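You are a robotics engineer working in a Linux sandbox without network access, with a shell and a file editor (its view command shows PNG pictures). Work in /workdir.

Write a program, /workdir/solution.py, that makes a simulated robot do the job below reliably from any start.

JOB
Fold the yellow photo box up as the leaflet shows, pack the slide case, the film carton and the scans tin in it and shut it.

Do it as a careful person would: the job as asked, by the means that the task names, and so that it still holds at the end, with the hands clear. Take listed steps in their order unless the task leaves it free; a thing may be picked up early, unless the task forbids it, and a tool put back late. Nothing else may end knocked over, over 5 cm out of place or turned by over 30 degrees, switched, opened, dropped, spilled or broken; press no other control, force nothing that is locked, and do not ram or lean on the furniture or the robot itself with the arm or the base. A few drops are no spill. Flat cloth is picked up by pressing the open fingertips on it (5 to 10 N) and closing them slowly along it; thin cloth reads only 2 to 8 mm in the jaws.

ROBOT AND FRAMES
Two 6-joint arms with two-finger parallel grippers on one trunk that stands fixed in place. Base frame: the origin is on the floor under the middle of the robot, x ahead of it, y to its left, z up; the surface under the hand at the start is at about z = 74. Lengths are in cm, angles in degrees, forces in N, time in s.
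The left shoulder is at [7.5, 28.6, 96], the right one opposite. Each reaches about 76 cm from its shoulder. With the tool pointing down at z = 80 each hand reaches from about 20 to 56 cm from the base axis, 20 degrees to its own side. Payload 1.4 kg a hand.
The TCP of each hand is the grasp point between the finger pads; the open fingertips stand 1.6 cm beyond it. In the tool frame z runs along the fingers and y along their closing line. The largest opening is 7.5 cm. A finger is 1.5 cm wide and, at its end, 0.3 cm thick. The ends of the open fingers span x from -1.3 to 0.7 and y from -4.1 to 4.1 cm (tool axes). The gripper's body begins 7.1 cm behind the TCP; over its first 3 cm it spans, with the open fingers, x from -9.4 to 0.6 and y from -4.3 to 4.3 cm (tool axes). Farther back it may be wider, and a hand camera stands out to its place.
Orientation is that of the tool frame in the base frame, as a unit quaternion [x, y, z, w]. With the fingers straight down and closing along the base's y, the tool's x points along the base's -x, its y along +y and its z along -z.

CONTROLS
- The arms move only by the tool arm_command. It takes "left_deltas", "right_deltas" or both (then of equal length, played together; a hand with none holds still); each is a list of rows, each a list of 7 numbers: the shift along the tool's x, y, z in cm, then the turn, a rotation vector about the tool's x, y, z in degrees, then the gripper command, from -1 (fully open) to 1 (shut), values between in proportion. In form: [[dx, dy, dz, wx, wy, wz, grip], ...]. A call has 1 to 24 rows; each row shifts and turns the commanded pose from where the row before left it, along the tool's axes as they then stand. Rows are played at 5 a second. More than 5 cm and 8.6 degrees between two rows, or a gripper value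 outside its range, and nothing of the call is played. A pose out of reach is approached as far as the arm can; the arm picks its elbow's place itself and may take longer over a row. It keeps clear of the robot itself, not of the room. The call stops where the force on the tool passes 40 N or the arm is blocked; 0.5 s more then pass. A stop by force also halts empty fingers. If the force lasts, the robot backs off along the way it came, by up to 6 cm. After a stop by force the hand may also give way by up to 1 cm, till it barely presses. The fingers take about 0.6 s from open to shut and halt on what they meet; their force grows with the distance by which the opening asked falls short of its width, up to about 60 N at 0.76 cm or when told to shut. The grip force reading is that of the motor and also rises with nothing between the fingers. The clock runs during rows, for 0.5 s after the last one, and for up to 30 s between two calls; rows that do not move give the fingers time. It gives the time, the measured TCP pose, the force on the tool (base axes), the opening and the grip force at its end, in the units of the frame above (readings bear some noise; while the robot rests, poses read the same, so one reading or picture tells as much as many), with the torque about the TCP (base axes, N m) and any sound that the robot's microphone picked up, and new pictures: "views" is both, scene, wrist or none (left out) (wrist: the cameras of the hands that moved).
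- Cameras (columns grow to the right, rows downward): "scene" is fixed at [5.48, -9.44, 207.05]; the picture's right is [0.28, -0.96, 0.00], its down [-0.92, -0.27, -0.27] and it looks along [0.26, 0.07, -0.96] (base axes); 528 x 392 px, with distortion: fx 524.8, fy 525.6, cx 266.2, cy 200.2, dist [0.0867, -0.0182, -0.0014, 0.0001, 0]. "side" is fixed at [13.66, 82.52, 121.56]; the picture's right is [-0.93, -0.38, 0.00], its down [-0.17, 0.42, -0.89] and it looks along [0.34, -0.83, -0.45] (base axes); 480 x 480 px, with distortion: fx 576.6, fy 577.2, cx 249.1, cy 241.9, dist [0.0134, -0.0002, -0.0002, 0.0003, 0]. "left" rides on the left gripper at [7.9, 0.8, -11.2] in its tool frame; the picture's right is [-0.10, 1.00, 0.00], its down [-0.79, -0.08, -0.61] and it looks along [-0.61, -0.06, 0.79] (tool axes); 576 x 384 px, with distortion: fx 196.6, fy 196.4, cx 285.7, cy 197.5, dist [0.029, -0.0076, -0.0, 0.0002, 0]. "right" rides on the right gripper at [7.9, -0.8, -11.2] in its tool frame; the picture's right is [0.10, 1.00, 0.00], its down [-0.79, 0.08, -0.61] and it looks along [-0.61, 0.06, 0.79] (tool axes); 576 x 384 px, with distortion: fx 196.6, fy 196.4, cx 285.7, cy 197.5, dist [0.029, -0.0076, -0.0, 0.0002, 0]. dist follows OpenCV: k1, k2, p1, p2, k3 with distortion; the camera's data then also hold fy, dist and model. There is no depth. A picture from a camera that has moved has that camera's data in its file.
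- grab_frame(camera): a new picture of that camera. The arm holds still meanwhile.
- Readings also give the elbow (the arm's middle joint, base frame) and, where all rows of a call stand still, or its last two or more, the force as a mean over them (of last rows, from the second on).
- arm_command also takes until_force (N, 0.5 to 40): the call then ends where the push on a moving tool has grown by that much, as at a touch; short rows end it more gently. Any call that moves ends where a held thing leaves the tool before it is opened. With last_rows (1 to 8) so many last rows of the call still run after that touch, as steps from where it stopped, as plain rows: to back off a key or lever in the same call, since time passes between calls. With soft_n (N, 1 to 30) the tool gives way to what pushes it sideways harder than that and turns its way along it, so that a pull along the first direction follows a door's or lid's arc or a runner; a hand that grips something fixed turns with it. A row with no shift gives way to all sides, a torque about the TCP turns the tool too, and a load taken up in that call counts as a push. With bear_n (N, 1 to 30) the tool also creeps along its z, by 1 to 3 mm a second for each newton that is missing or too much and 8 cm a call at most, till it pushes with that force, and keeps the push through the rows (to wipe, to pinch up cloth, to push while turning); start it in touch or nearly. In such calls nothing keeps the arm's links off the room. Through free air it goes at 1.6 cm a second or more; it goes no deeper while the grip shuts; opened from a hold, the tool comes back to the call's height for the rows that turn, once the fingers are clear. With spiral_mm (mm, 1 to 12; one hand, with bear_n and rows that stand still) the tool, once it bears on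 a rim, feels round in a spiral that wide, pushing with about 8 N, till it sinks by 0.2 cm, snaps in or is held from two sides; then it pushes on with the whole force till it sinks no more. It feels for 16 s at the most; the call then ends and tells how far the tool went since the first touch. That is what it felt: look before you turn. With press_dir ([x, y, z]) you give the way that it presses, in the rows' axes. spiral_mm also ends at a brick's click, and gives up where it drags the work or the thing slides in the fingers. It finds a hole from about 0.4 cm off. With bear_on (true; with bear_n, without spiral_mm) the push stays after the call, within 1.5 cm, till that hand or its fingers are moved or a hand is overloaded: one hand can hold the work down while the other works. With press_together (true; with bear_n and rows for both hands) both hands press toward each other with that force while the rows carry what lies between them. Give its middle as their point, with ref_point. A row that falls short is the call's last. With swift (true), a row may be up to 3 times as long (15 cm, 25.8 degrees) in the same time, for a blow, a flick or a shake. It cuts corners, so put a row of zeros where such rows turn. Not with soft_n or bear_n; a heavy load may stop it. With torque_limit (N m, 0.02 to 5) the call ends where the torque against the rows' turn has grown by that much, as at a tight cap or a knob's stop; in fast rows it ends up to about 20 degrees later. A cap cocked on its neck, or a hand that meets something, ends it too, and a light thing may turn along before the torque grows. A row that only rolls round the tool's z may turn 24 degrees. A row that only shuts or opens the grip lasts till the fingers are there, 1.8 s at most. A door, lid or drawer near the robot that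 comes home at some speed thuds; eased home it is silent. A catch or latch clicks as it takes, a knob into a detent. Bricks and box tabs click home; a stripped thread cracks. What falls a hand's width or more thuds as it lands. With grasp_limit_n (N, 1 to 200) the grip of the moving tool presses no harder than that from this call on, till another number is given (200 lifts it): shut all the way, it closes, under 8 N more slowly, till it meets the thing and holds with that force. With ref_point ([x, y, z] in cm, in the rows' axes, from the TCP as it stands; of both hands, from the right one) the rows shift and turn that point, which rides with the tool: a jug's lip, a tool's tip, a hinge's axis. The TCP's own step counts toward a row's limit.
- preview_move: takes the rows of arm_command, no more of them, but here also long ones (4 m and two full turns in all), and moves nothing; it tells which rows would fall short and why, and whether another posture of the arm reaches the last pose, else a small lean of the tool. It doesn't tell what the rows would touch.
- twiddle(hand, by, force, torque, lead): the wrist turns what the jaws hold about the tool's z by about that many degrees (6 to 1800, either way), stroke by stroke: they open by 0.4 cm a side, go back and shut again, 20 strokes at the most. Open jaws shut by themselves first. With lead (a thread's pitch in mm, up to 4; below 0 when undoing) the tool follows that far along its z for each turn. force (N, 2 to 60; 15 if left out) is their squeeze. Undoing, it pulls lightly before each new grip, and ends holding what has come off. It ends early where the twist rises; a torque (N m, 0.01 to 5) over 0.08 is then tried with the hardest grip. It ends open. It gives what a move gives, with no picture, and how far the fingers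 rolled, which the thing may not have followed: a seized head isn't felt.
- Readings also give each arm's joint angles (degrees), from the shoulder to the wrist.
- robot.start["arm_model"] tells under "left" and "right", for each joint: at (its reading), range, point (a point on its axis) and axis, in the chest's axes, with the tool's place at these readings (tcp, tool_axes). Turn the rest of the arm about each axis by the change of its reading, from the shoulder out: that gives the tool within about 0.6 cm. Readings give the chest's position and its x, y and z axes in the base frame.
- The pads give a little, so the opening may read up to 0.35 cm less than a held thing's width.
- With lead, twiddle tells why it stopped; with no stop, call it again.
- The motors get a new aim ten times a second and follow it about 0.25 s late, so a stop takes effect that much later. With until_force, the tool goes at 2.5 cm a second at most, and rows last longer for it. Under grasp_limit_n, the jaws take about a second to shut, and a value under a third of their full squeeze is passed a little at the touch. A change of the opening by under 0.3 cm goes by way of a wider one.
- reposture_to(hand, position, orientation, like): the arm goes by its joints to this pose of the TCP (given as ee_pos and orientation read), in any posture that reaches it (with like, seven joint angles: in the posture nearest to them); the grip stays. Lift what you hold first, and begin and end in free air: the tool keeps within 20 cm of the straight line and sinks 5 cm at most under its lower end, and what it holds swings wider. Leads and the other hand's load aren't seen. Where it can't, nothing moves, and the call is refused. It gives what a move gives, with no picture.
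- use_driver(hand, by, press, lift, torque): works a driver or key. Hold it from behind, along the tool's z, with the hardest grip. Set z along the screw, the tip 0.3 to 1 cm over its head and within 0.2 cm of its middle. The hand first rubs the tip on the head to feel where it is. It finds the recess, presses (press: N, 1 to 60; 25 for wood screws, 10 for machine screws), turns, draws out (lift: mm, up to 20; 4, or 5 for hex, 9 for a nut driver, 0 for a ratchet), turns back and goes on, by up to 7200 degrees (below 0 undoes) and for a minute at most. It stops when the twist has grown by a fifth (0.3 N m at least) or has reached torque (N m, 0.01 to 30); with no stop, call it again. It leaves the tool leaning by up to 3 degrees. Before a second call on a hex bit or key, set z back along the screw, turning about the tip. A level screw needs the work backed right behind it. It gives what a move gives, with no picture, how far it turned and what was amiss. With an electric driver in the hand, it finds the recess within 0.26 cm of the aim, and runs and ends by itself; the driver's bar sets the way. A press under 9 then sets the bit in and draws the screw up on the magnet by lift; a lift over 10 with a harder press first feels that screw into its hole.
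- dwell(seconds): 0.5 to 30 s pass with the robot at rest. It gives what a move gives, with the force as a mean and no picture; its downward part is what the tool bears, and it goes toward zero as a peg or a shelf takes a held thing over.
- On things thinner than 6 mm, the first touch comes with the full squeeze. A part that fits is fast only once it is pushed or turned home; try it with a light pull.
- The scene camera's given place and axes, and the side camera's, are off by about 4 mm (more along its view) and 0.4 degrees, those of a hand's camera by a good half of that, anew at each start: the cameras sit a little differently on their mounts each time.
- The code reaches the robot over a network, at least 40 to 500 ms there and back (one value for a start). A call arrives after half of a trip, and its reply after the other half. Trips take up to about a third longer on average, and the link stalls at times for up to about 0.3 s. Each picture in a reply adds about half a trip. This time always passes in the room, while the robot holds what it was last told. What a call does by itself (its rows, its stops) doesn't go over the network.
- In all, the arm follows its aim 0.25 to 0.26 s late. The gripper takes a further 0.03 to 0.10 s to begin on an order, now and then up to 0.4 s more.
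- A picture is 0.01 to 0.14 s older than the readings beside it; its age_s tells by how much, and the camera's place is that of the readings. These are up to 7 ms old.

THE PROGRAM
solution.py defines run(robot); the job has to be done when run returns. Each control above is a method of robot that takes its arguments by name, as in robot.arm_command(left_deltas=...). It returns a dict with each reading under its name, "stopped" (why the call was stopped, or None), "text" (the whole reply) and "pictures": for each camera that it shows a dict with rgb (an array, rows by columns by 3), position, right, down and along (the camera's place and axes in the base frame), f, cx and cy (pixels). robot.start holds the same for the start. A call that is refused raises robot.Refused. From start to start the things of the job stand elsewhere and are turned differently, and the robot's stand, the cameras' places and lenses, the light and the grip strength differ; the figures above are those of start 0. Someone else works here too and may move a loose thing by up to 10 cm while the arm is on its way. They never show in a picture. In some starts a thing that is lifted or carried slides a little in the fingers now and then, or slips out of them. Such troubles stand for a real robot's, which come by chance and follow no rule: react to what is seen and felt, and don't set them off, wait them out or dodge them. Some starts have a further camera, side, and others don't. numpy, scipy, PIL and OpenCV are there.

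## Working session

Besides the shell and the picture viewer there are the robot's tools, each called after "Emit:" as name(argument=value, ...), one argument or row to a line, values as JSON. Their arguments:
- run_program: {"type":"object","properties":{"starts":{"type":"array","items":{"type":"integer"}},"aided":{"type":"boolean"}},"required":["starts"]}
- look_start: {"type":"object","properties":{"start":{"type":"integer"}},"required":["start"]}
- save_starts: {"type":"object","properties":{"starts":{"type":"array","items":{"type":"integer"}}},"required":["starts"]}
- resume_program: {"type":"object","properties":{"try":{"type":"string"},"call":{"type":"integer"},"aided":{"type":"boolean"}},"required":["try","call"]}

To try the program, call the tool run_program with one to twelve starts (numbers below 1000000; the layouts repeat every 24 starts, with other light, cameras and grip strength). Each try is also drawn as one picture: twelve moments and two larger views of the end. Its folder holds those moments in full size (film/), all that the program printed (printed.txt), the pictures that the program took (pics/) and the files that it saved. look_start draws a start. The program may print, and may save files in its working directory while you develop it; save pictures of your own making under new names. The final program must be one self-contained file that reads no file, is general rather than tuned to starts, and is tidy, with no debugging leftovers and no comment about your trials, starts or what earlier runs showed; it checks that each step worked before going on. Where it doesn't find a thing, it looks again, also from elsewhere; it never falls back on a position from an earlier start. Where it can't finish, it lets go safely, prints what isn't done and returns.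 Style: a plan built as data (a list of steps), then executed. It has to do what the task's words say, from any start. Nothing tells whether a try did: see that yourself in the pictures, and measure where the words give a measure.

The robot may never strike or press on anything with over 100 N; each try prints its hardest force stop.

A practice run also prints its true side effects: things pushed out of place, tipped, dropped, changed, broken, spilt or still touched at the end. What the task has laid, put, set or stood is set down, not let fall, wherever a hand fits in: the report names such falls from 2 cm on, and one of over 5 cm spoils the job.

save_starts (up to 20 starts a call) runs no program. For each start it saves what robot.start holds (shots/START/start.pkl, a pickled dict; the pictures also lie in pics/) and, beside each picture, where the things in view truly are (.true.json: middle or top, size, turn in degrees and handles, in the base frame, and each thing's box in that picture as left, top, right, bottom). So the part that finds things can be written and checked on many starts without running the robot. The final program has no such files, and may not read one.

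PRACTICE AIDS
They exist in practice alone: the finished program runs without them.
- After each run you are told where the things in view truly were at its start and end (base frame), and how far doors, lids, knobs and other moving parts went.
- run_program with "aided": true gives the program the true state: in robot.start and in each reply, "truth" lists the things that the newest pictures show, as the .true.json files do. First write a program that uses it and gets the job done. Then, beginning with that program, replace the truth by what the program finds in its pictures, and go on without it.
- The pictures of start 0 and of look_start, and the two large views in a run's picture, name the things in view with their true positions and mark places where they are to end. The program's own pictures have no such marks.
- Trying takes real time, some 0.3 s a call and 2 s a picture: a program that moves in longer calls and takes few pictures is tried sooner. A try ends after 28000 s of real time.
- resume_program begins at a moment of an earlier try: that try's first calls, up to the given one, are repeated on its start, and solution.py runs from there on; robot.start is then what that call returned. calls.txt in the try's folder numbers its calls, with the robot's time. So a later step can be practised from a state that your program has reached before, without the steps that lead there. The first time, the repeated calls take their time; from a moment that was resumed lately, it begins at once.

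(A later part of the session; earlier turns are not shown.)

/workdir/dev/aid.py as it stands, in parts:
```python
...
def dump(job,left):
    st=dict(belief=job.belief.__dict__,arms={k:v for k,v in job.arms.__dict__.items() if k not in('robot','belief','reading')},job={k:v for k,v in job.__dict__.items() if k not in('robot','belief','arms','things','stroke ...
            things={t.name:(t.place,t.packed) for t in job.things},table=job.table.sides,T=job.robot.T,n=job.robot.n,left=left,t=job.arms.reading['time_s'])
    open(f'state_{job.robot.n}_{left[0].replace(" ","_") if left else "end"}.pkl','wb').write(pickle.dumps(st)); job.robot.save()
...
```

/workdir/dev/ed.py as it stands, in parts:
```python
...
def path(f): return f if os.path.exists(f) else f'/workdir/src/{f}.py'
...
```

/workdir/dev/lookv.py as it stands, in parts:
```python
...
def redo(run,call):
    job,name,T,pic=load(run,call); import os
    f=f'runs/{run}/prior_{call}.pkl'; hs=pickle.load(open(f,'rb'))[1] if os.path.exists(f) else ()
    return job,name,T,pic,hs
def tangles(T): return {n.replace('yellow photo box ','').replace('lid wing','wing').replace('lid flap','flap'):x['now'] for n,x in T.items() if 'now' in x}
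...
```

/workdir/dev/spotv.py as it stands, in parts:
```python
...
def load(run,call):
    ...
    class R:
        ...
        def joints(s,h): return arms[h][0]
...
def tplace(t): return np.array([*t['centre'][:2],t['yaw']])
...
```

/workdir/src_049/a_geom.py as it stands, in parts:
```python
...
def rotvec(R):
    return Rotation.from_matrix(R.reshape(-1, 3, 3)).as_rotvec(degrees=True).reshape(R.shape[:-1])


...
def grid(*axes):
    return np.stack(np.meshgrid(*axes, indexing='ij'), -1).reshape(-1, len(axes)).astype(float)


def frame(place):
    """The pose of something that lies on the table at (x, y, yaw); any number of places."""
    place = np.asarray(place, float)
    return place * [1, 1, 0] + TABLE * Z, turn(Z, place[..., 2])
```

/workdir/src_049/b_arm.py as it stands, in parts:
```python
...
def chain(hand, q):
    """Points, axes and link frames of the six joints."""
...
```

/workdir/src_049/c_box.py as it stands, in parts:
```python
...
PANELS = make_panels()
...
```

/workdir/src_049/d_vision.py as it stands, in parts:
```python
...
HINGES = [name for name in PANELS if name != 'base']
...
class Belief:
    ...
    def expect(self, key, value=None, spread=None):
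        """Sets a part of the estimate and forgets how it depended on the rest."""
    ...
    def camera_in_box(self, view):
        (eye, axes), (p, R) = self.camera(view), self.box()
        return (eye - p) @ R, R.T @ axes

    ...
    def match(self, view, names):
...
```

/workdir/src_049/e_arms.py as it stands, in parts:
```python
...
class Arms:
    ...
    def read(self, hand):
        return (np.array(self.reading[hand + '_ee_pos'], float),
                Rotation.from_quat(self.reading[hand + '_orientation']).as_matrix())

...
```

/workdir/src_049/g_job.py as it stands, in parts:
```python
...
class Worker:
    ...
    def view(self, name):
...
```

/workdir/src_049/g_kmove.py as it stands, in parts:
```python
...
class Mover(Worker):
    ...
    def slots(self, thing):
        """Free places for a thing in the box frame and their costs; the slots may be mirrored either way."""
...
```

```bash
cd /workdir && cat dev/lookv.py; sed -n 1,330p src/d_vision.py
```

```text
# lookv.py RUN CALL... : re-does a look; overlays prior (blue), fit (red) and truth angles (cyan, at fitted place)
import sys; sys.path.insert(0,'dev')
from spotv import *
def redo(run,call):
    job,name,T,pic=load(run,call); import os
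    f=f'runs/{run}/prior_{call}.pkl'; hs=pickle.load(open(f,'rb'))[1] if os.path.exists(f) else ()
    return job,name,T,pic,hs
def tangles(T): return {n.replace('yellow photo box ','').replace('lid wing','wing').replace('lid flap','flap'):x['now'] for n,x in T.items() if 'now' in x}
def draw(job,v,im,col,s):
    B=job.belief; local=B.outline(v,list(PANELS),False)[0]
    for x,y in np.nan_to_num(v.project(local))*s+(s-1)/2: cv2.circle(im,(int(x),int(y)),1,col,-1)
if __name__=='__main__':
    ims=[]; s=1.4
    for call in sys.argv[2:]:
        job,name,T,pic,hs=redo(sys.argv[1],int(call)); B=job.belief; im=cv2.resize(pic['rgb'],None,fx=s,fy=s)
        v=job.view(name); draw(job,v,im,(0,0,255),s)
        try: job.look(name,*hs)
        except Failed as e: print(e)
        draw(job,v,im,(255,0,0),s); ta=tangles(T)
        print(call,hs,B['box']-tplace(T['yellow photo box']),{n:(round(a),round(ta[n])) for n,a in B.angles().items() if abs(a-ta.get(n,a))>4},B.seen)
        ims.append(cv2.resize(im,(int(576*s),int(384*s))))
    Image.fromarray(np.hstack(ims)).save('/tmp/m.png')
# ---------------------------------------------------------------- seeing
HINGES = [name for name in PANELS if name != 'base']


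def camera_axes(picture):
    return Rotation.from_matrix(np.array([picture['right'], picture['down'], picture['along']]).T).as_matrix()


class View:
    """A picture, with the joint angles of the arm that took it."""

    def __init__(self, name, picture, mount):
        self.name, self.picture = name, picture
        self.pose = np.array(picture['position'], float), camera_axes(picture)
        if mount:
            R = self.pose[1] @ mount[1].T
            self.joints = joints_for(name, self.pose[0] - R @ mount[0], R)[0]
        self.rgb = picture['rgb'].astype(np.float32)
        red, green, blue = np.moveaxis(self.rgb, -1, 0)
        self.light = (red + green + blue) / 3
        self.tint = green - blue
        self.yellow = np.clip((self.tint / (3 * self.light + 20) - 0.12) / 0.12, 0, 1) * (red > 0.9 * green)
        self.clear = np.ones(self.light.shape, np.float32)
        self.eye, self.axes = self.pose

    def local(self, points):
        return (points - self.eye) @ self.axes

    def project(self, local):
        """Pixels of points given in the camera's axes; NaN where it cannot see them."""
        c = self.picture
        k1, k2, p1, p2, k3 = c['dist']
        depth = np.where(local[..., 2] > 0.4 * norm(local), local[..., 2], np.nan)
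        x, y = local[..., 0] / depth, local[..., 1] / depth
        r = x * x + y * y
        s = 1 + r * (k1 + r * (k2 + r * k3))
        return np.stack([c['cx'] + c['f'] * (x * s + 2 * p1 * x * y + p2 * (r + 2 * x * x)),
                         c['cy'] + c['fy'] * (y * s + 2 * p2 * x * y + p1 * (r + 2 * y * y))], -1)

    def rays(self, pixels):
        c = self.picture
        K = np.array([[c['f'], 0, c['cx']], [0, c['fy'], c['cy']], [0, 0, 1]])
        flat = cv2.undistortPoints(np.asarray(pixels, float).reshape(-1, 1, 2), K, np.array(c['dist'], float))
        return unit(np.c_[flat[:, 0], np.ones(len(flat))])

    def sample(self, image, local):
        """The image's values at points given in the camera's axes; NaN outside it."""
        pixels = np.nan_to_num(self.project(local), nan=-9.0)
        return map_coordinates(image, [pixels[..., 1], pixels[..., 0]], order=1, cval=np.nan, output=np.float32)

    def hide(self, centres, radii):
        """Marks what these spheres may cover as not clear."""
        local = self.local(centres)
        ahead = (norm(local) > radii + 3) & (local[:, 2] > 0)
        height, width = self.clear.shape
        rays = self.rays(np.stack(np.meshgrid(np.arange(2, width, 4), np.arange(2, height, 4)), -1))
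        covered = (rays @ local[ahead].T > np.sqrt(norm(local[ahead]) ** 2 - radii[ahead] ** 2)).any(1)
        self.clear *= 1 - cv2.resize(covered.reshape(-1, len(range(2, width, 4))).astype(np.float32), (width, height))


class Belief:
    """Gaussian estimate of the box (place, hinge angles) and of the errors of arms and cameras."""

    def __init__(self, start):
        self.slots, mean, spread = {}, [], []
        parts = [('box', [0] * 3, [50] * 3)] + [(name, [0], [0.2]) for name in HINGES]
        for hand in HANDS:
            parts += [((hand, 'joints'), [0, 0, 0, -1, 0, 0], [0.7, 0.8, 1.0, 2.5, 1.5, 2.0]),
                      ((hand, 'stand'), [0, 0, 0, 0, -0.8, 0], [0.3, 0.3, 0.3, 0.5, 0.5, 0.2]),
                      ((hand, 'mount'), [0] * 6, [0.2] * 3 + [0.25] * 3), ((hand, 'play'), [0] * 6, [1] * 6)]
        parts += [(('scene', 'mount'), [0] * 6, [0.5] * 3 + [0.4] * 3), (('scene', 'play'), [0] * 6, [1] * 6)]
        for key, value, sigma in parts:
            self.slots[key] = np.arange(len(mean), len(mean) + len(value))
            mean += value
            spread += sigma
        self.x, self.cov = np.array(mean, float), np.diag(np.square(spread))
        self.mounts = {'scene': None}
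        for hand in HANDS:
            R = Rotation.from_quat(start[hand + '_orientation']).as_matrix()
            picture = start['pictures'][hand]
            self.mounts[hand] = R.T @ np.subtract(picture['position'], start[hand + '_ee_pos']), R.T @ camera_axes(picture)

    def __getitem__(self, key):
        return self.x[self.slots[key]]

    def expect(self, key, value=None, spread=None):
        """Sets a part of the estimate and forgets how it depended on the rest."""
        i = self.slots[key]
        if value is not None:
            self.x[i] = value
        if spread is not None:
            self.cov[i], self.cov[:, i] = 0, 0
            self.cov[i, i] = np.square(spread)

    def loosen(self, key, spread):
        i = self.slots[key]
        self.cov[i, i] += np.square(spread)

    def angles(self):
        return {name: float(self[name][0]) for name in HINGES}

    def box(self):
        return frame(self['box'])

    def true_pose(self, hand, q):
        """Where the tool truly is when its joints read q."""
        p, R = tool_pose(hand, q + self[hand, 'joints'])
        stand, play = self[hand, 'stand'], self[hand, 'play']
        lean = turn(stand[3:])
        return (p - TABLE * Z) @ lean.T + TABLE * Z + stand[:3] + play[:3], turn(play[3:]) @ lean @ R

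    def reading_for(self, hand, p, R):
        """What the joints read when the tool truly is at this pose."""
        stand, play = self[hand, 'stand'], self[hand, 'play']
        lean = turn(stand[3:])
        q, _ = joints_for(hand, (p - TABLE * Z - stand[:3] - play[:3]) @ lean + TABLE * Z, lean.T @ turn(-play[3:]) @ R)
        return q - self[hand, 'joints']

    def camera(self, view):
        mount = self[view.name, 'mount']
        if view.name == 'scene':
            mount = mount + self['scene', 'play']
            return view.pose[0] + mount[:3], turn(mount[3:]) @ view.pose[1]
        p, R = self.true_pose(view.name, view.joints)
        offset, axes = self.mounts[view.name]
        return p + R @ (offset + mount[:3]), R @ turn(mount[3:]) @ axes

    def camera_in_box(self, view):
        (eye, axes), (p, R) = self.camera(view), self.box()
        return (eye - p) @ R, R.T @ axes

    def camera_rates(self, view):
        """How the camera shifts and turns in the box frame as each part of the estimate grows."""
        eye, axes = self.camera_in_box(view)
        shifts, spins = np.zeros((2, len(self.x), 3))
        for key, slot in self.slots.items():
            for i in slot if key == 'box' or key[0] == view.name else ():
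                self.x[i] += 0.01
                moved = self.camera_in_box(view)
                self.x[i] -= 0.01
                shifts[i], spins[i] = (moved[0] - eye) / 0.01, np.radians(rotvec(moved[1] @ axes.T)) / 0.01
        return shifts, spins

    def outline(self, view, names, rated=True):
        """The edges of the named panels as the view should show them.

        Gives their points, the outward direction across each (one pixel long), the direction along it where
        its ribbed cut shows, whether card lies behind a plain one, and how many pixels each moves outward as
        each part of the estimate grows.
        """
        poses = panel_poses(self.angles())
        eye, axes = self.camera_in_box(view)
        points = card_points(poses, 'rim', names)
        owner = np.concatenate([[name] * len(PANELS[name].rim) for name in names])
        outward = np.vstack([PANELS[name].rim_normals @ poses[name][1].T for name in names])
        upward = np.array([poses[name][1][:, 2] for name in owner])
        across = unit(np.cross(np.cross(upward, outward), points - eye))
        across *= np.sign((across * outward).sum(1))[:, None]
        pixel = np.maximum(norm(points - eye)[:, None] / view.picture['f'], 0.06)
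        along, thickness = np.cross(upward, outward), CARD * (across * upward).sum(1)
        cut = np.concatenate([RIBBED[name] for name in names]) & ((outward * (eye - points)).sum(1) > 0)
        cut &= np.minimum(abs(thickness) / 1.7, norm(np.cross(along, unit(points - eye))) / 8.5) > pixel[:, 0]
        points = points + upward * (np.sign(thickness) * ~cut)[:, None] * CARD / 2
        distance = norm(points - eye)
        behind = card_depth(poses, eye, unit(points + across * 0.06 - eye))
        free = (behind > distance + 0.7) & (card_depth(poses, eye, unit(points - eye)) > distance - 0.7)
        backed = np.isfinite(card_depth(poses, eye, unit(points + across * pixel * 3 - eye)))
        free &= cut | (backed == np.isfinite(behind))
        local = (points - eye) @ axes
        free &= view.sample(view.clear, local) > 0.9
        shifts, spins = self.camera_rates(view) if rated else np.zeros((2, len(self.x), 3))
        rates = -across @ shifts.T - np.cross(points - eye, across) @ spins.T
        for name in names:
            mine, hinge = owner == name, name
            while hinge != 'base':
                p, R = poses[hinge]
                arm = points[mine] - p - R @ PANELS[hinge].hinge
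                rates[mine, self.slots[hinge][0]] = np.radians(np.cross(arm, across[mine]) @ R @ PANELS[hinge].axis)
                hinge = PANELS[hinge].parent
        return [part[free] for part in (local, across * pixel @ axes, along @ axes * cut[:, None], backed & ~cut, rates / pixel, owner)]

    def fit(self, view, hinges=()):
        """Updates the estimate from the card's edges; gives the share of them that was found."""
        self.expect((view.name, 'play'), 0, [0.15] * 3 + [0.1 if view.name == 'scene' else 0.35] * 3)
        if not hinges:
            return self.match(view, list(PANELS))
        prior, cov = self.x.copy(), self.cov.copy()
        self.match(view, [name for name in PANELS if not any(name in family(hinge) for hinge in hinges)])
        for _ in range(2):
            angles = [self.search(view, hinge) for hinge in hinges]
            self.x, self.cov = prior.copy(), cov.copy()
            for hinge, angle in zip(hinges, angles):
                self.expect(hinge, angle, 3)
            share = self.match(view, list(PANELS))
            if share and all(2 * self.seen[hinge][0] >= self.seen[hinge][1] for hinge in hinges):
                break
        return share

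    def decide(self, view, guesses):
        """Fits the view with each of several sets of hinge angles, keeps the best fit and gives its number."""
        prior, results = (self.x, self.cov), []
        for (number, angles), anew in product(enumerate(guesses), (False, True)):
            self.x, self.cov = prior[0].copy(), prior[1].copy()
            for name, angle in angles.items():
                self.expect(name, angle, 4)
            if anew:
                self.expect('box', find_box(view, self.angles(), self['box'], (5, 5, 8)), [1, 1, 3])
            if self.fit(view):
                results.append((sum(1.5 * good - 0.5 * total for good, total in self.seen.values()) - 12 * anew, number, self.x, self.cov))
        _, best, self.x, self.cov = max(results, key=lambda result: result[0], default=(0, None, *prior))
        return best

    def search(self, view, hinge):
        """Sets a hinge to the angle that explains the view best, nearness to the expected one counting a little."""
        expected, scores = self[hinge][0], {}
        for angle in np.arange(0, 91 if 'side' in hinge else 103, 3.0):
            self.expect(hinge, angle)
            local, across, along, backed = self.outline(view, family(hinge), False)[:4]
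            offset, found = find_edges(view, local, across, along, backed, np.full(len(local), 5), 5)
            support = np.where(found, 1 - abs(offset) / 8, -0.5) * np.where(backed, 0.5, 1)
            scores[angle] = support.sum() - abs(angle - expected) / 8
        self.expect(hinge, max(scores, key=scores.get))
        return self[hinge][0]

    def match(self, view, names):
        prior, stiffness, cov = self.x.copy(), np.linalg.inv(self.cov), self.cov
        for widest in (30, 22, 14, 9, 6, 4, 3):
            local, across, along, backed, rates, owner = self.outline(view, names)
            if len(local) < 30:
                break
            reach = np.clip(3 * np.sqrt(((rates @ self.cov) * rates).sum(1)), 3, widest)
            offset, found = find_edges(view, local, across, along, backed, reach, widest)
            step = np.zeros(len(prior))
            for scale in (2, 1, 0.5, 0.5):
                miss = offset - rates @ step
                weight = found / (1 + (miss / (scale * reach)) ** 2) ** 2 / (0.8 * reach) ** 2
                information = stiffness + rates.T @ (rates * weight[:, None])
                step = np.linalg.solve(information, rates.T @ (weight * offset) + stiffness @ (prior - self.x))
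            self.x += step
            cov = np.linalg.inv(information)
        else:
            good = found & (abs(miss) < 2)
            share = good[~backed].sum() / max((~backed).sum(), 40)
            self.seen = {name: (int(good[owner == name].sum()), int((owner == name).sum())) for name in PANELS}
            if share > 0.5:
                self.cov = cov
                return share
        self.x = prior
        return 0.0


def find_edges(view, local, across, along, backed, reach, widest):
    """For each expected edge point: how many pixels outward it truly lies, and whether it was found."""
    steps = np.arange(-widest - 3, widest + 3.1, 0.5)
    line = local[:, None] + across[:, None] * steps[:, None]
    yellow, tint, light = (view.sample(image, line) for image in (view.yellow, view.tint, view.light))
    windows = np.lib.stride_tricks.sliding_window_view(np.stack([yellow, tint, light]), 13, axis=-1)
    inner, outer = windows[..., :6].mean(-1), windows[..., 7:].mean(-1)
    shade = np.minimum(abs(inner[2] - outer[2]) / (inner[2] + outer[2] + 10) * 12, 1.2) * np.minimum(inner[0], outer[0])
    score = np.nan_to_num(np.where(backed[:, None], shade, inner[0] - outer[0]))
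    cut, away = along.any(1), abs(steps[6:-6]) / reach[:, None]
    score[cut] = ribs(view, line[cut], along[cut])[:, 6:-6]
    best = np.where(away > 1, -1, score - 0.2 * away).argmax(1)
    rows = np.arange(len(best))
    profile = np.nan_to_num(np.where(backed[:, None], windows[2][rows, best], windows[1][rows, best]))
    drop = profile[:, :1] - profile[:, -1:]
    inside = np.clip((profile - profile[:, -1:]) / np.where(abs(drop) < 1, 1, drop), 0, 1)
    return steps[best] + np.where(cut, 3, 0.5 * (inside.sum(1) - 0.5)), score[rows, best] > 0.45


def ribs(view, lines, along):
    """For points on lines across some edges, how much light and dark take turns along the edge."""
    light = view.sample(view.light, lines[:, :, None] + along[:, None, None] * np.linspace(-0.5, 0.5, 9)[:, None])
    turns = (abs(np.diff(light)).sum(-1) - abs(light[..., -1] - light[..., 0])) / (light.mean(-1) + 25)
    return np.sqrt(gaussian_filter1d(abs(np.nan_to_num(turns)), 3.0, axis=1)) - 0.1


def best_place(score, middle, span, step):
    """The place (x, y, yaw) with the highest score, which is a function of many poses."""
    for _ in range(3):
        xs, ys, yaws = (m + np.arange(-s, s + 1e-6, d) for m, s, d in zip(middle, span, step))
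        places = grid(yaws, xs, ys)[:, [1, 2, 0]]
        scores = np.concatenate([score(*frame(part)) for part in np.split(places, len(yaws))])
        middle, span, step = places[scores.argmax()], np.array(step), np.array(step) / 3
    return middle


def gathered(view, image, p, R, points):
    """The sum of an image over some points, for each of their poses."""
    return np.nan_to_num(view.sample(image, view.local(p[:, None] + points @ transposed(R)))).sum(1)


def find_box(view, angles, middle, span):
    """Rough place of the box, folded to these angles."""
    card, around = card_points(panel_poses(angles), 'face'), grid(np.arange(-18, 19, 2.0), np.arange(-23, 36, 2.0), 0)
    apart = cKDTree(card[:, :2]).query(around[:, :2])[0]
    ring, image = around[(apart > 1.2) & (apart < 3.5)], (2 * view.yellow - 1) * view.clear
    return best_place(lambda p, R: gathered(view, image, p, R, card[::9]) - gathered(view, image, p, R, ring), middle, span, (2.5, 2.5, 8))


def leaflet_face(across, up):
    """Points on the leaflet's face, from the middle of its foot."""
    across, up = np.broadcast_arrays(across, up)
    return np.stack([14.4 * up, across, 26.5 * up], -1).reshape(-1, 3)


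def find_leaflet(views, table, box):
    """The place of the bright leaflet on the table near the box, which has to be hidden in the views."""
    across, up = np.linspace(-20, 20, 15), np.linspace(0.03, 0.96, 10)
    face, foot = leaflet_face(across[:, None], up), leaflet_face(across, 0)
    ring = np.vstack([foot - 1.2 * X, foot - 2.5 * X, foot - 4 * X, leaflet_face(22.2, up), leaflet_face(-22.2, up)])
    images = {}
    for view in views:
        if (view.yellow > 0.9).sum() > 500:
            bright = cv2.morphologyEx(view.rgb[..., 1], cv2.MORPH_CLOSE, np.ones((7, 7)))
            bright /= np.percentile(view.rgb[view.yellow > 0.9, 1], 60)
            images[view] = np.clip((bright - 0.85) / 0.15, -1, 1) * view.clear

    def score(p, R):
        total = -20 * (np.maximum(table.outside(p[:, None] + foot @ transposed(R)).max(1) - 8, 0) + np.maximum(norm(p - box) - 40, 0))
        for view, image in images.items():
            facing = np.maximum((unit(view.eye - p - R @ face.mean(0)) * (R @ [-0.88, 0, 0.48])).sum(1), 0.1)
            total += facing * gathered(view, image, p, R, face) - gathered(view, np.maximum(image, 0), p, R, ring)
        return total

    return best_place(score, (57, 18, 0), (30, 36, 56), (3, 3, 8))
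```

```bash
cd /workdir && python3 dev/lookv.py 049_start57 206 212
```

```text
206 () [0.4 0.9 0.7] {'inner wall': (18, 25)} {'base': (2, 2), 'front wall': (29, 29), 'wall top': (2, 2), 'inner wall': (1, 4), 'back wall': (0, 0), 'lid': (0, 0), 'flap': (0, 0), 'left side': (49, 51), 'left wing': (20, 38), 'left front ear': (47, 51), 'left back ear': (14, 14), 'right side': (51, 51), 'right wing': (0, 0), 'right front ear': (36, 50), 'right back ear': (6, 9)}
212 () [-1.4 -1.1 -0.7] {'inner wall': (18, 25), 'left side': (89, 82)} {'base': (0, 2), 'front wall': (9, 14), 'wall top': (0, 0), 'inner wall': (0, 0), 'back wall': (0, 0), 'lid': (0, 0), 'flap': (0, 3), 'left side': (45, 50), 'left wing': (17, 26), 'left front ear': (32, 36), 'left back ear': (2, 26), 'right side': (34, 48), 'right wing': (0, 1), 'right front ear': (39, 52), 'right back ear': (0, 5)}
```

View /tmp/m.png

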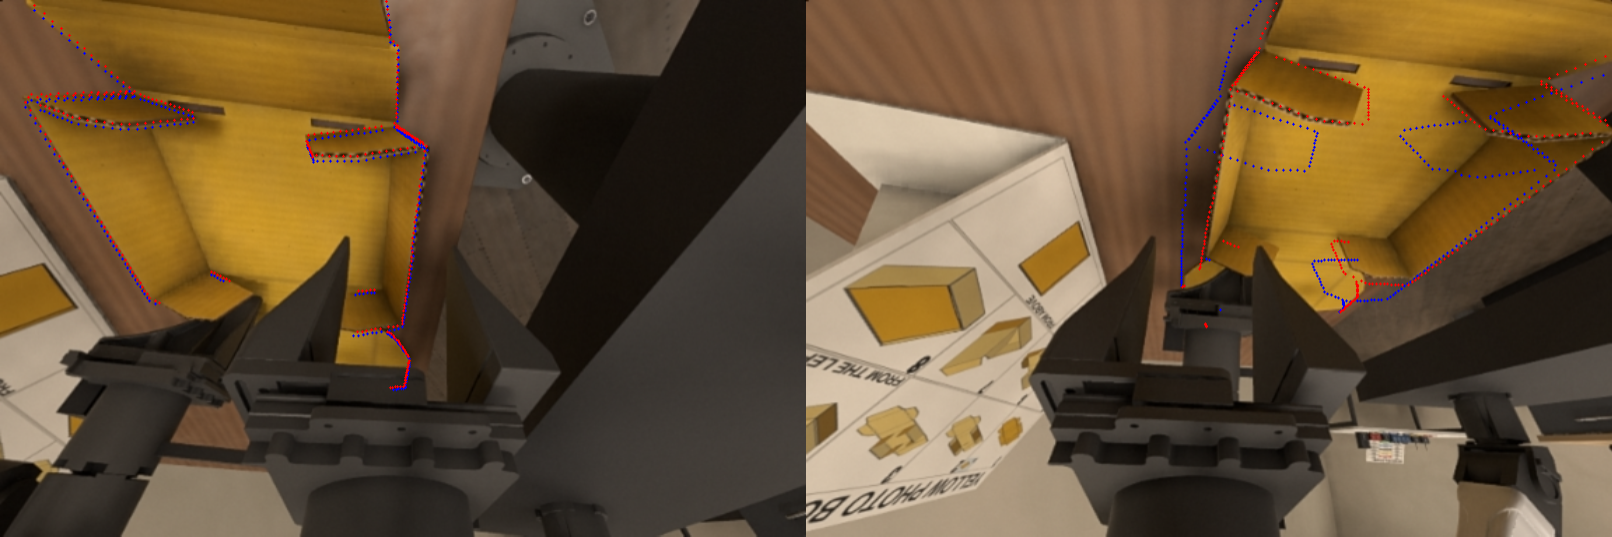

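```bash
cd /workdir && cat > /tmp/g.py <<'EOF'
import pickle,sys,glob,re,numpy as np
rec=pickle.load(open('runs/049_start57/rec.pkl','rb'))
for i in range(204,215):
    (n,k),rep=rec[i]
    if 'left_ee_pos' in rep:
        print(i,n,rep['time_s'],rep['right_ee_pos'],rep['right_joint angles'],rep['right_contact_force'],rep['right_wrist_torque'],'| L',rep['left_ee_pos'],rep['left_contact_force'],rep['stopped'])
    else:
        p=rep['pictures'][k['camera']]; print(i,n,{a:b for a,b in p.items() if a in('age_s','position')})
    T={t['name']:t for t in rep.get('truth',[])}
    if 'yellow photo box' in T: print('     ',{k:v for k,v in T['yellow photo box'].items() if k!='name'})
EOF
python3 /tmp/g.py | cut -c1-330; cat dev/tap.py | head -60
```

```text
204 reposture_to 425.1 [27.9, -0.54, 84.43] [57.8, 36.4, 0.0, 88.3, 57.5, 91.6, -32.7] [-2.9, -2.6, 0.6] [0.02, 0.02, 0.01] | L [41.74, 12.91, 75.81] [1.1, 4.2, 17.5] None
      {'centre': [37.1, 2.8, 74.1], 'size': [17.3, 15.3, 0.3], 'yaw': -1.0, 'tilt': 0, 'foot_top_z': [74.0, 74.3]}
205 arm_command 426.7 [28.36, -0.6, 84.47] [58.0, 36.4, 0.0, 88.4, 57.1, 93.1, -34.2] [0.3, 0.2, 0.6] [-0.04, 0.09, -0.02] | L [41.74, 12.91, 75.81] [1.3, 3.8, 17.9] None
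      {'centre': [37.1, 2.8, 74.1], 'size': [17.3, 15.3, 0.3], 'yaw': -1.0, 'tilt': 0, 'foot_top_z': [74.0, 74.3]}
206 grab_frame {'position': array([29.14, -7.72, 96.08]), 'age_s': 0.048}
      {'centre': [37.1, 2.8, 74.1], 'size': [17.3, 15.3, 0.3], 'yaw': -1.0, 'tilt': 0, 'foot_top_z': [74.0, 74.3]}
207 arm_command 430.0 [32.15, -0.82, 80.17] [53.4, 44.5, 0.0, 84.9, 52.7, 92.7, -39.7] [-2.7, -1.9, 1.3] [0.04, 0.0, -0.05] | L [41.74, 12.9, 75.81] [1.0, 4.2, 17.1] None
      {'centre': [37.1, 2.8, 74.1], 'size': [17.3, 15.3, 0.3], 'yaw': -1.0, 'tilt': 0, 'foot_top_z': [74.0, 74.3]}
208 arm_command 431.7 [30.22, -0.75, 84.13] [55.6, 38.4, 0.0, 85.8, 57.4, 93.0, -36.6] [0.4, 1.0, -2.1] [0.06, -0.01, -0.03] | L [41.74, 12.9, 75.81] [1.5, 4.6, 17.8] None
      {'centre': [37.1, 2.8, 74.1], 'size': [17.3, 15.3, 0.3], 'yaw': -1.0, 'tilt': 0, 'foot_top_z': [74.0, 74.3]}
209 reposture_to 433.6 [25.15, -43.34, 96.99] [-28.9, -0.8, 0.0, 107.7, 72.6, 90.9, -29.4] [2.3, -0.9, 0.9] [-0.04, -0.01, 0.02] | L [41.73, 12.89, 75.79] [1.0, 4.0, 20.0] None
      {'centre': [37.1, 2.8, 74.1], 'size': [17.3, 15.3, 0.3], 'yaw': -1.0, 'tilt': 0, 'foot_top_z': [74.0, 74.3]}
210 reposture_to 435.5 [47.13, -1.48, 83.69] [33.3, 67.8, 0.0, 31.0, 79.1, 73.5, -56.4] [0.5, 0.5, 0.8] [-0.08, 0.02, -0.02] | L [41.74, 12.9, 75.82] [2.4, 3.5, 16.9] None
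      {'centre': [37.1, 2.8, 74.1], 'size': [17.3, 15.3, 0.3], 'yaw': -1.0, 'tilt': 0, 'foot_top_z': [74.0, 74.3]}
211 arm_command 436.8 [47.31, -1.34, 83.68] [33.4, 68.1, 0.0, 30.5, 78.9, 73.5, -56.9] [4.5, 3.3, -1.1] [-0.06, 0.04, -0.03] | L [41.73, 12.88, 75.81] [1.0, 4.7, 18.0] None
      {'centre': [37.1, 2.8, 74.1], 'size': [17.3, 15.3, 0.3], 'yaw': -1.0, 'tilt': 0, 'foot_top_z': [74.0, 74.3]}
212 grab_frame {'position': array([ 49.42, -11.76,  92.18]), 'age_s': 0.049}
      {'centre': [37.1, 2.8, 74.1], 'size': [17.3, 15.3, 0.3], 'yaw': -1.0, 'tilt': 0, 'foot_top_z': [74.0, 74.3]}
213 arm_command 439.5 [44.22, -3.29, 83.9] [32.9, 52.6, 0.0, 59.6, 64.9, 72.2, -54.6] [-2.8, -2.0, 0.6] [0.0, 0.0, -0.04] | L [41.81, 12.91, 75.94] [0.8, 1.1, 5.3] stopped in row 6 (right hand): the force on the tool passed its limit at 58 N (the readings are from after the stop); the commanded pose is now the measured one
      {'centre': [37.1, 2.7, 74.1], 'size': [17.3, 15.3, 0.3], 'yaw': -1.0, 'tilt': 0, 'foot_top_z': [74.0, 74.3]}
214 arm_command 441.4 [43.7, -3.47, 83.15] [33.8, 51.1, 0.0, 64.0, 61.9, 74.0, -55.9] [0.4, 0.3, -1.5] [0.05, -0.01, 0.01] | L [41.81, 12.9, 75.97] [0.0, 1.2, 4.1] None
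      {'centre': [37.1, 2.7, 74.1], 'size': [17.3, 15.3, 0.3], 'yaw': -1.0, 'tilt': 0, 'foot_top_z': [74.0, 74.3]}

# ======== development tap (not part of the final program)
import pickle,time as _time
np.set_printoptions(suppress=True,precision=2,linewidth=200)
LOG=open('log.txt','w')
def log(*a): print(*a,file=LOG,flush=True)
SHORT={'left side':'LS','right side':'RS','left front ear':'LFE','right front ear':'RFE','left back ear':'LBE','right back ear':'RBE','front wall':'FW','wall top':'WT','inner wall':'IW','back wall':'BW','lid':'LID','flap':'FLAP','left wing':'LW','right wing':'RW'}
def things(r):
    t=r.get('truth') or []
    if isinstance(t,dict): t=t['things']
    return {x['name'].replace('yellow photo box ','').replace('lid wing','wing').replace('lid flap','flap'):x for x in t}
def f1(v): return '['+' '.join(f'{x:.1f}' for x in v)+']'
def f2(v): return '['+' '.join(f'{x:.2f}' for x in v)+']'
class Tap:
    def __init__(s,robot):
        s.r=robot; s.start=robot.start; s.Refused=robot.Refused; s.n=0; s.rec=[]; s.T=things(robot.start); s.shown={}; s.t0=_time.time(); s.hook=None; s.keep(('start',{}),robot.start)
    def keep(s,call,r):
        s.rec.append((call,{k:({c:{a:b for a,b in p.items() if a!='rgb'} for c,p in v.items()} if k=='pictures' else v) for k,v in r.items()}))
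        if s.n%10==0: s.save()
    def save(s): pickle.dump(s.rec,open('rec.pkl','wb'))
    def changes(s):
        now={SHORT[n]:f"{s.T[n]['now']:.0f}".replace('-0','0') for n in SHORT if n in s.T}
        b=s.T.get('yellow photo box')
        if b: now['B']=f"{b['centre'][0]},{b['centre'][1]},{b['yaw']:.0f}"+(f",z{b['centre'][2]}" if abs(b['centre'][2]-74.1)>.15 else '')+(f",t{b['tilt']}" if b['tilt'] else '')
        for n in ('slide case','film carton','scans tin'):
            t=s.T.get(n)
            if t: now[n[:2]]=','.join(f'{v:.1f}' for v in t['centre'])+f",{t['yaw']:.0f}"+(f",t{t['tilt']}" if t['tilt'] else '')
        out=' '.join(f'{k}={v}' for k,v in now.items() if s.shown.get(k,'0')!=v); s.shown=now; return out
    def __getattr__(s,name):
        def call(**k):
            s.n+=1
            try: r=getattr(s.r,name)(**k)
            except s.Refused as e: log(s.n,'REFUSED',name,e); raise
            s.T.update(things(r)); s.keep((name,k),r)
            if s.hook: s.hook(name,k,r)
            return r
        return call
```

```bash
cd /workdir && cat dev/spotv.py | head -30; cat > /tmp/g.py <<'EOF'
import sys; sys.path.insert(0,'dev')
from lookv import *
run=sys.argv[1]
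for call in sys.argv[2:]:
    job,name,T,pic,hs=redo(run,int(call)); B=job.belief
    print('prior box',B['box'].round(2),'true',tplace(T['yellow photo box']),'joints',B[name,'joints'].round(2),'stand',B[name,'stand'].round(2),'sd',np.sqrt(np.diag(B.cov))[B.slots['box']].round(2))
    v=job.view(name); e0,a0=B.camera_in_box(v); print(' q',v.joints.round(1))
    for n,a in tangles(T).items():
        if n in HINGES: B.expect(n,a,0.5)
    B.expect('box',B['box'],0.01)
    best=None
    x0,c0=B.x.copy(),B.cov.copy()
    for sh in grid([-2,0,2],[-2,0,2],[0]):
        B.x,B.cov=x0.copy(),c0.copy()
        B.expect((name,'play'),[*sh,0,0,0],[1.5]*3+[3]*3)
        s=B.match(v,list(PANELS))
        if s:
            g=sum(a for a,b in B.seen.values())
            if best is None or g>best[0]: best=g,s,B.x.copy()
    B.x=best[2]; e1,a1=B.camera_in_box(v)
    print(call,best[:2],'cam shift',(e1-e0).round(2),'turn',rotvec(a1@a0.T).round(1),'play',B[name,'play'].round(2))
    print(' axes',chain(name,v.joints)[1].round(2).tolist())
EOF
python3 /tmp/g.py 049_start57 206 212
```

```text
# spotv.py RUN CALL thing : re-does a spot and overlays fit (red) and truth in box frame (cyan)
import sys,glob,pickle,json,re
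for f in sorted(glob.glob('src/[a-g]_*.py')): exec(open(f).read())
np.set_printoptions(suppress=True,precision=1,linewidth=200)
from PIL import Image
def tthings(r):
    t=r.get('truth') or []
    if isinstance(t,dict): t=t['things']
    return {x['name']:x for x in t}
def load(run,call):
    d='runs/'+run; rec=pickle.load(open(d+'/rec.pkl','rb'))
    bd,arms,name,th=pickle.load(open(f'{d}/view_{call}.pkl','rb'))
    pics=sorted(glob.glob(d+'/pics/*.png'),key=lambda f:int(f.split('/')[-1].split('_')[0]))
    pics=[p for p in pics if not p.split('/')[-1].startswith('000')]
    k=sum(len(r.get('pictures',{})) for c,r in rec[1:call])
    pic=dict(rec[call][1]['pictures'][name]); pic['rgb']=np.array(Image.open(pics[k]).convert('RGB'))
    T={}
    for c,r in rec[:call+1]: T.update(tthings(r))
    class R:
        def grab_frame(s,camera): return {'pictures':{camera:pic}}
    job=Job.__new__(Job); job.robot=R(); job.belief=Belief.__new__(Belief); job.belief.__dict__.update(bd)
    class A:
        def joints(s,h): return arms[h][0]
        def gap(s,h): return arms[h][1]
        def spheres(s,h): return arm_spheres(h,joints_for(h,*job.belief.true_pose(h,arms[h][0]))[0],arms[h][1])
    job.arms=A(); job.things=make_things()
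    for t,(a,b) in zip(job.things,th): t.place,t.packed=a,b
    return job,name,T,pic
def tplace(t): return np.array([*t['centre'][:2],t['yaw']])
if __name__=='__main__':
prior box [37.5  3.9 -0.2] true [37.1  2.8 -1. ] joints [ 0.6  1.   0.4 -5.1 -1.5  3.2] stand [-0.6 -0.4 -0.  -0.7 -1.2 -0.1] sd [0.3 0.3 0.5]
 q [ 57.9  36.8  87.7  57.4  93.  -34.3]
206 (268, np.float64(0.9066666666666666)) cam shift [-0.1  0.1  0.2] turn [ 0.3 -0.1  0.2] play [-0.1  0.1  0.2  0.3 -0.1  0.2]
 axes [[0.0, 0.0, 1.0], [-0.85, 0.53, 0.0], [-0.85, 0.53, 0.0], [-0.85, 0.53, 0.0], [-0.53, -0.85, 0.03], [0.03, -0.06, -1.0]]
prior box [37.5  3.7 -0.3] true [37.1  2.8 -1. ] joints [ 0.7  1.1  0.2 -4.9 -1.4  3.2] stand [-0.6 -0.4 -0.1 -0.6 -1.2 -0.1] sd [0.3 0.3 0.4]
 q [ 33.4  69.7  27.3  80.5  73.5 -56.9]
212 (293, np.float64(0.9475982532751092)) cam shift [1.1 0.8 2.1] turn [ 3.  -4.2  0.2] play [ 1.6  1.2  2.7  3.  -4.2  0.1]
 axes [[0.0, 0.0, 1.0], [-0.55, 0.83, 0.0], [-0.55, 0.83, 0.0], [-0.55, 0.83, 0.0], [-0.83, -0.55, -0.04], [-0.12, 0.26, -0.96]]
```

```bash
cd /workdir && cat > dev/camerr.py <<'EOF'
# true camera pose (from the picture and the true box) against the read one
import sys,os; sys.path.insert(0,'dev')
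from lookv import *
out=[]
for run in sys.argv[2:]:
  for call in sorted(int(f.split('_')[-1][:-4]) for f in glob.glob(f'runs/{run}/view_*.pkl')):
    try: job,name,T,pic,hs=redo(run,call)
    except Exception as e: continue
    B=job.belief
    if name=='scene' or call<6 or T['yellow photo box']['tilt']: continue
    v=job.view(name); e0,a0=B.camera_in_box(v)
    for n,a in tangles(T).items():
        if n in HINGES: B.expect(n,a,0.5)
    B.expect('box',B['box'],0.01)
    best=None; x0,c0=B.x.copy(),B.cov.copy()
    for sh in ([0,0,0],[1.5,1,2],[-1.5,-1,-2]):
        B.x,B.cov=x0.copy(),c0.copy()
        B.expect((name,'play'),[*sh,0,0,0],[1.5]*3+[3]*3)
        s=B.match(v,list(PANELS))
        if s:
            g=sum(a for a,b in B.seen.values())
            if best is None or g>best[0]: best=g,s,B.x.copy(),np.sqrt(np.diag(B.cov))[B.slots[name,'play']]
            if s>0.85: break
    if best is None or best[1]<0.75 or best[0]<150: continue
    B.x=best[2]; e1,a1=B.camera_in_box(v); p,R=frame(tplace(T['yellow photo box']))
    eye,axes=p+R@e1,R@a1
    out.append(dict(run=run,call=call,hand=name,q=v.joints,read=v.pose,true=(eye,axes),sd=best[3],n=best[0],corr=(R@(e1-e0),R@rotvec(a1@a0.T))))
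pickle.dump(out,open(sys.argv[1],'wb'))
EOF
(timeout 570 python3 dev/camerr.py /tmp/ce1.pkl 049_start57 049_start30 049_start31 049_start34 049_start35 049_start38 & timeout 570 python3 dev/camerr.py /tmp/ce2.pkl 049_start40 049_start41 049_start42 049_start43 049_start44 049_start47 ; wait) 2>&1 | tail -5
cat > /tmp/g.py <<'EOF'
import pickle
exec(''.join(open('src/'+f).read() for f in ('a_geom.py','b_arm.py')))
np.set_printoptions(suppress=True,precision=1,linewidth=200)
D=pickle.load(open('/tmp/ce1.pkl','rb'))+pickle.load(open('/tmp/ce2.pkl','rb'))
print(len(D))
for d in D:
    if d['run']=='049_start57' and d['hand']=='right':
        ax=chain(d['hand'],d['q'])[1]; w=rotvec(d['true'][1]@d['read'][1].T)
        print(d['call'],d['q'].round(),'pitch %.1f'%(w@ax[1]),'w',w,'shift',d['true'][0]-d['read'][0],'corr',d['corr'][0],d['corr'][1],d['sd'][3:])
EOF
python3 /tmp/g.py
```

```text
497
10 [ 54.  30. 110.  11.  78. -26.] pitch -3.1 w [ 3.5 -0.5 -1.4] shift [-1.7 -0.4 -0.2] corr [-2.  -1.1 -0.8] [-1.   1.8  0.7] [1.  0.9 0.7]
16 [ 53.  38. 108.   5.  76. -25.] pitch -3.0 w [ 3.5 -0.3 -2.3] shift [-1.9 -0.3 -0.4] corr [ 0.2 -0.3 -0.2] [-0.   0.2  0.2] [0.7 0.5 0.5]
22 [ 52.  38. 107.   6.  76. -25.] pitch -3.4 w [ 3.9 -0.6 -1.7] shift [-1.9 -0.5 -0.6] corr [-0.1  0.1 -0.3] [ 0.3 -0.1 -0.4] [0.6 0.4 0.5]
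30 [ 52.  39. 106.   6.  75. -26.] pitch -3.1 w [ 3.6 -0.5 -2.2] shift [-2.  -0.4 -0.4] corr [-0.2  0.1 -0.1] [ 0.   0.1 -0.6] [0.6 0.4 0.5]
37 [ 51.  39. 105.   8.  74. -27.] pitch -3.9 w [ 4.1 -1.2 -2.5] shift [-2.2 -0.4 -0.9] corr [-0.1 -0.1 -0.5] [ 0.5 -0.5 -0.3] [0.5 0.4 0.5]
46 [ 48.  41. 101.  10.  73. -29.] pitch -3.4 w [ 3.6 -1.  -2.6] shift [-2.2 -0.4 -0.6] corr [-1.  -0.2 -0.2] [ 0.1 -0.3 -0.5] [0.5 0.4 0.5]
61 [  0.  21. 122.  42.  91.  -3.] pitch -4.8 w [ 1.2 -4.7 -3.9] shift [-1.5 -0.2 -0.3] corr [-0.3 -0.3  0.5] [ 0.2  0.  -0.6] [0.7 1.1 0.6]
116 [ 27.  21. 116.  30.  95.  25.] pitch -4.1 w [ 3.2 -2.9 -3.5] shift [-1.3  0.8  0.3] corr [-0.3 -0.3  0.8] [-0.2  0.9 -0.8] [0.4 0.7 0.4]
122 [ 28.  29. 117.  22.  99.  23.] pitch -4.2 w [ 3.3 -3.1 -3.8] shift [-1.4  0.7  0.1] corr [0.  0.2 0.5] [-0.1  0.8 -0.4] [0.4 0.7 0.5]
128 [ 28.  30. 117.  22.  99.  23.] pitch -4.0 w [ 3.2 -2.8 -3.9] shift [-1.4  0.7  0.3] corr [0.1 0.4 0.6] [-0.2  1.1 -0.1] [0.4 0.7 0.4]
134 [ 28.  30. 117.  22.  99.  23.] pitch -4.3 w [ 3.3 -3.1 -3.4] shift [-1.3  0.5  0.1] corr [ 0.3 -0.1  0.4] [0.  0.7 0.3] [0.4 0.7 0.5]
163 [ 33.   8. 135.  28.  82.  90.] pitch -2.7 w [ 2.8 -1.4 -3.1] shift [-0.7  0.6  1.9] corr [0.1 0.1 1.1] [0.1 1.4 0.5] [1.2 0.6 0.7]
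176 [14. 59. 55. 78. 75. 87.] pitch -4.1 w [-0.1 -4.2 -3.3] shift [-0.5  0.2  0.4] corr [-0.2  0.2 -0.1] [-1.  -0.5  0. ] [1.1 1.  0.5]
181 [20. 49. 73. 69. 73. 93.] pitch -3.1 w [ 2.5 -2.4 -2.5] shift [-0.1 -0.5  0.2] corr [ 0.5 -0.5 -0.2] [1.5 1.3 0.9] [0.7 1.1 0.4]
190 [  1.  34. 114.  34.  50.   1.] pitch -2.9 w [ 0.9 -2.8 -2.4] shift [-1.2 -0.6  0.1] corr [-0.1  0.  -0.1] [-0.1  0.1 -0.6] [0.4 0.4 0.4]
196 [ 14.  24. 106.  46.  62.  14.] pitch -3.3 w [ 1.5 -3.  -2.9] shift [-1.4 -0.1  0.2] corr [-0.1  0.1  0.2] [-0.2 -0.  -0.6] [0.4 0.5 0.4]
206 [ 58.  37.  88.  57.  93. -34.] pitch -4.3 w [ 3.8 -2.  -3.3] shift [-2.3 -0.4 -0.6] corr [-0.1  0.1  0.2] [ 0.3 -0.2  0.2] [0.4 0.5 0.4]
212 [ 33.  70.  27.  81.  73. -57.] pitch -8.6 w [ 5.5 -6.6 -2.9] shift [-0.5  0.3  1.9] corr [1.1 0.8 2.1] [ 2.9 -4.3  0.2] [0.4 0.4 0.4]
226 [  7.  17. 126.  34.  57.   8.] pitch -3.6 w [ 1.3 -3.4 -3. ] shift [-1.7 -0.2  0. ] corr [-1.9 -0.9 -0. ] [-0.  -0.4 -1.9] [0.4 0.4 0.4]
241 [  8.  21. 120.  37.  57.   6.] pitch -3.5 w [ 1.2 -3.4 -2.5] shift [-1.5 -0.4  0.1] corr [-0.3 -0.8  0.1] [-0.1 -0.3  0.2] [0.4 0.4 0.4]
267 [39. 36. 90. 59. 90. 36.] pitch -4.1 w [ 2.8 -3.  -3.1] shift [-1.5  0.2 -0. ] corr [-0.9 -2.9  0.6] [ 0.1  0.5 -0. ] [0.6 0.7 0.5]
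```

```bash
cd /workdir && cat > /tmp/g.py <<'EOF'
import pickle
exec(''.join(open('src/'+f).read() for f in ('a_geom.py','b_arm.py')))
np.set_printoptions(suppress=True,precision=1,linewidth=200)
D=pickle.load(open('/tmp/ce1.pkl','rb'))+pickle.load(open('/tmp/ce2.pkl','rb'))
for d in D:
    ax=chain(d['hand'],d['q'])[1]; d['w']=rotvec(d['true'][1]@d['read'][1].T); d['pitch']=d['w']@ax[1]; d['cp']=d['corr'][1]@ax[1]
for key in sorted({(d['run'],d['hand']) for d in D}):
    S=[d for d in D if (d['run'],d['hand'])==key]; m=np.median([d['pitch'] for d in S])
    print(key,len(S),'median %.1f'%m,'min elbow %.0f'%min(d['q'][2] for d in S))
    for d in S:
        if abs(d['pitch']-m)>2.2 or d['q'][2]<42: print('    ',d['call'],d['q'].round(),'pitch %.1f'%(d['pitch']-m),'corr',*d['corr'],d['sd'][3:])
EOF
python3 /tmp/g.py
```

```text
('049_start30', 'left') 11 median 3.5 min elbow 47
('049_start30', 'right') 3 median 0.4 min elbow 56
('049_start31', 'left') 24 median -2.1 min elbow 30
     47 [ 5. 73. 30. 84. 72. 90.] pitch -0.0 corr [-0.1  0.  -0.1] [-0.2  0.5 -0.1] [0.6 0.7 0.5]
('049_start31', 'right') 31 median -2.6 min elbow 37
     280 [ 30.  65.  38.  67.  65. -50.] pitch 0.2 corr [0.2 0.1 0.2] [-0.3  0.6  0.2] [0.3 0.3 0.3]
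     534 [ 49.  63.  37.  71. 100.  48.] pitch 1.1 corr [0.3 0.1 0.1] [-0.2  0.5  0.3] [0.4 0.5 0.4]
     541 [ 49.  62.  40.  69. 100.  48.] pitch 1.2 corr [0.2 0.  0. ] [-0.2  0.4  0.3] [0.4 0.5 0.4]
     593 [40. 32. 88. 62. 88. 43.] pitch -2.9 corr [-0.  -1.8 -1. ] [ 4.6 -0.3  0.7] [0.7 0.6 0.4]
('049_start34', 'left') 22 median 1.1 min elbow 49
('049_start34', 'right') 25 median 2.1 min elbow 43
     458 [ 45.  55.  56.  63.  82. -51.] pitch 2.9 corr [-0.9  2.6  2. ] [-7.4 -1.7 -0.4] [0.6 1.3 0.4]
     511 [ 14.  26. 114.  30.  49.  81.] pitch 3.4 corr [0.6 3.4 2.7] [-7.8  1.5  0.2] [0.6 1.9 0.6]
     521 [40. 30. 91. 57. 87. 38.] pitch -3.7 corr [-0.2 -1.1 -0.7] [ 2.6 -0.8  0.5] [0.8 0.5 0.4]
('049_start35', 'left') 13 median 3.9 min elbow 37
     17 [ 5. 69. 37. 74. 72. 92.] pitch 0.5 corr [ 0.6 -0.2 -0.1] [-0.4  1.3 -0.1] [0.6 0.7 0.6]
('049_start35', 'right') 9 median 0.2 min elbow 69
('049_start38', 'left') 24 median 0.8 min elbow 58
('049_start38', 'right') 20 median 0.2 min elbow 39
     413 [24. 49. 74. 66. 48. 99.] pitch 2.3 corr [ 1.  -0.   0.1] [-0.7  1.2  0. ] [0.7 0.7 0.4]
     461 [ 53.  61.  41.  67. 100.  43.] pitch -0.6 corr [0.3 0.  0.1] [0.1 0.2 0.3] [0.4 0.5 0.4]
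     468 [ 53.  62.  39.  68. 100.  43.] pitch -0.8 corr [ 0.3 -0.   0. ] [0.2 0.1 0.4] [0.4 0.5 0.4]
('049_start40', 'left') 31 median -0.7 min elbow 57
     81 [34. 50. 68. 60. 97. 47.] pitch 2.6 corr [ 1.1 -0.9  2.4] [-1.5  4.6  1. ] [0.7 0.8 0.5]
('049_start40', 'right') 19 median -1.8 min elbow 54
('049_start41', 'left') 18 median 3.6 min elbow 43
('049_start41', 'right') 25 median -1.3 min elbow 32
     207 [ 35.  67.  32.  74.  75. -51.] pitch -0.2 corr [ 0.  -0.2  0.2] [ 0.3  0.3 -0.3] [0.4 0.5 0.4]
('049_start42', 'left') 20 median 0.6 min elbow 57
     97 [ 40.  56.  70.  44. 123.  66.] pitch -3.4 corr [ 0.8 -0.  -0.2] [0.4 0.  0.6] [0.4 0.5 0.5]
     104 [ 40.  53.  76.  40. 123.  66.] pitch -3.3 corr [-0.6  0.4  0. ] [ 0.1  0.3 -0.5] [0.3 0.4 0.5]
('049_start42', 'right') 23 median 3.1 min elbow 45
     222 [ 31.  57.  52.  56.  65. -54.] pitch -4.4 corr [-1.1 -1.6  0.7] [ 2.1 -3.7 -1.4] [0.5 0.5 0.4]
('049_start43', 'left') 26 median 0.9 min elbow 53
     106 [ 35.  58.  53.  70.  91. -49.] pitch 2.3 corr [ 0.7 -2.2 -0.8] [ 1.7  1.9 -1.3] [0.8 0.8 0.5]
('049_start43', 'right') 23 median -2.8 min elbow 34
     200 [ 39.  11. 132.  27.  84.  90.] pitch 4.2 corr [0.1 1.9 4. ] [-0.4  5.1 -0.5] [1.5 1.  0.8]
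     249 [ 36.  67.  34.  72.  67. -58.] pitch -3.3 corr [0.8 0.2 1.4] [ 1.9 -2.3 -0.2] [0.4 0.5 0.4]
     420 [ 54.  48.  70.  61.  86. -44.] pitch -2.4 corr [-0.1  0.1 -0.2] [ 0.2 -1.4  0.3] [0.5 0.9 0.4]
     430 [ 49.  63.  38.  72. 103.  40.] pitch -3.3 corr [0.7 0.2 0.1] [ 0.7 -0.5  0.7] [0.5 0.6 0.4]
     437 [ 50.  62.  42.  70. 103.  40.] pitch -2.7 corr [ 0.2 -0.3 -0.2] [0.2 0.1 0.5] [0.4 0.5 0.4]
     481 [ 14.  29. 111.  38.  52.  77.] pitch 3.2 corr [0.5 3.3 2.7] [-7.9  1.1  0.1] [0.6 1.9 0.6]
     491 [40. 31. 91. 62. 91. 37.] pitch -2.8 corr [-0.9  0.4 -0.1] [-0.6 -1.8 -0.1] [0.7 0.5 0.4]
     507 [40. 31. 91. 63. 91. 36.] pitch -2.3 corr [-0.9  0.7  0.1] [-1.  -1.4 -0. ] [0.7 0.5 0.4]
('049_start44', 'left') 20 median 0.8 min elbow 41
     64 [ 33.  64.  41.  73.  80. -52.] pitch -1.3 corr [-0.5  0.4  0.8] [ 0.5 -1.6 -0.2] [0.6 0.6 0.5]
     251 [ 15.  22. 118.  29.  54. 111.] pitch -2.4 corr [-0.1  0.2  0.4] [ 0.9 -0.5  0.7] [0.8 0.9 0.6]
     390 [-11.  10. 134.  42.  53. -95.] pitch -2.8 corr [-0.4  0.6 -0.2] [-0.8 -0.6  0.3] [0.5 0.4 0.4]
('049_start44', 'right') 26 median 0.9 min elbow 45
     45 [38. 59. 51. 54. 93. 15.] pitch -3.2 corr [-1.1 -0.3 -1.4] [ 1.5 -1.6 -0.3] [1.4 1.  0.6]
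     384 [ 17.  40.  89.  51.  50. 100.] pitch 2.3 corr [ 1.1 -0.2  0.3] [-0.3  0.7 -0.1] [0.7 0.8 0.4]
     483 [  8.  27. 114.  34.  49.  76.] pitch 3.7 corr [0.7 3.2 2.6] [-7.6  1.3  0.1] [0.6 1.9 0.6]
('049_start47', 'left') 32 median -2.4 min elbow 39
     94 [ 56.  65.  39.  70. 105.  52.] pitch 1.2 corr [-0.3  0.8  0.5] [-0.5  1.5 -0.1] [0.5 1.3 0.5]
('049_start47', 'right') 22 median 1.6 min elbow 50
('049_start57', 'left') 9 median 0.9 min elbow 41
     72 [ 31.  63.  41.  68.  73. -53.] pitch 0.1 corr [-0.2 -1.1  0.5] [0.2 0.7 1.1] [0.7 0.7 0.5]
('049_start57', 'right') 21 median -3.6 min elbow 27
     212 [ 33.  70.  27.  81.  73. -57.] pitch -5.0 corr [1.1 0.8 2.1] [ 2.9 -4.3  0.2] [0.4 0.4 0.4]
```

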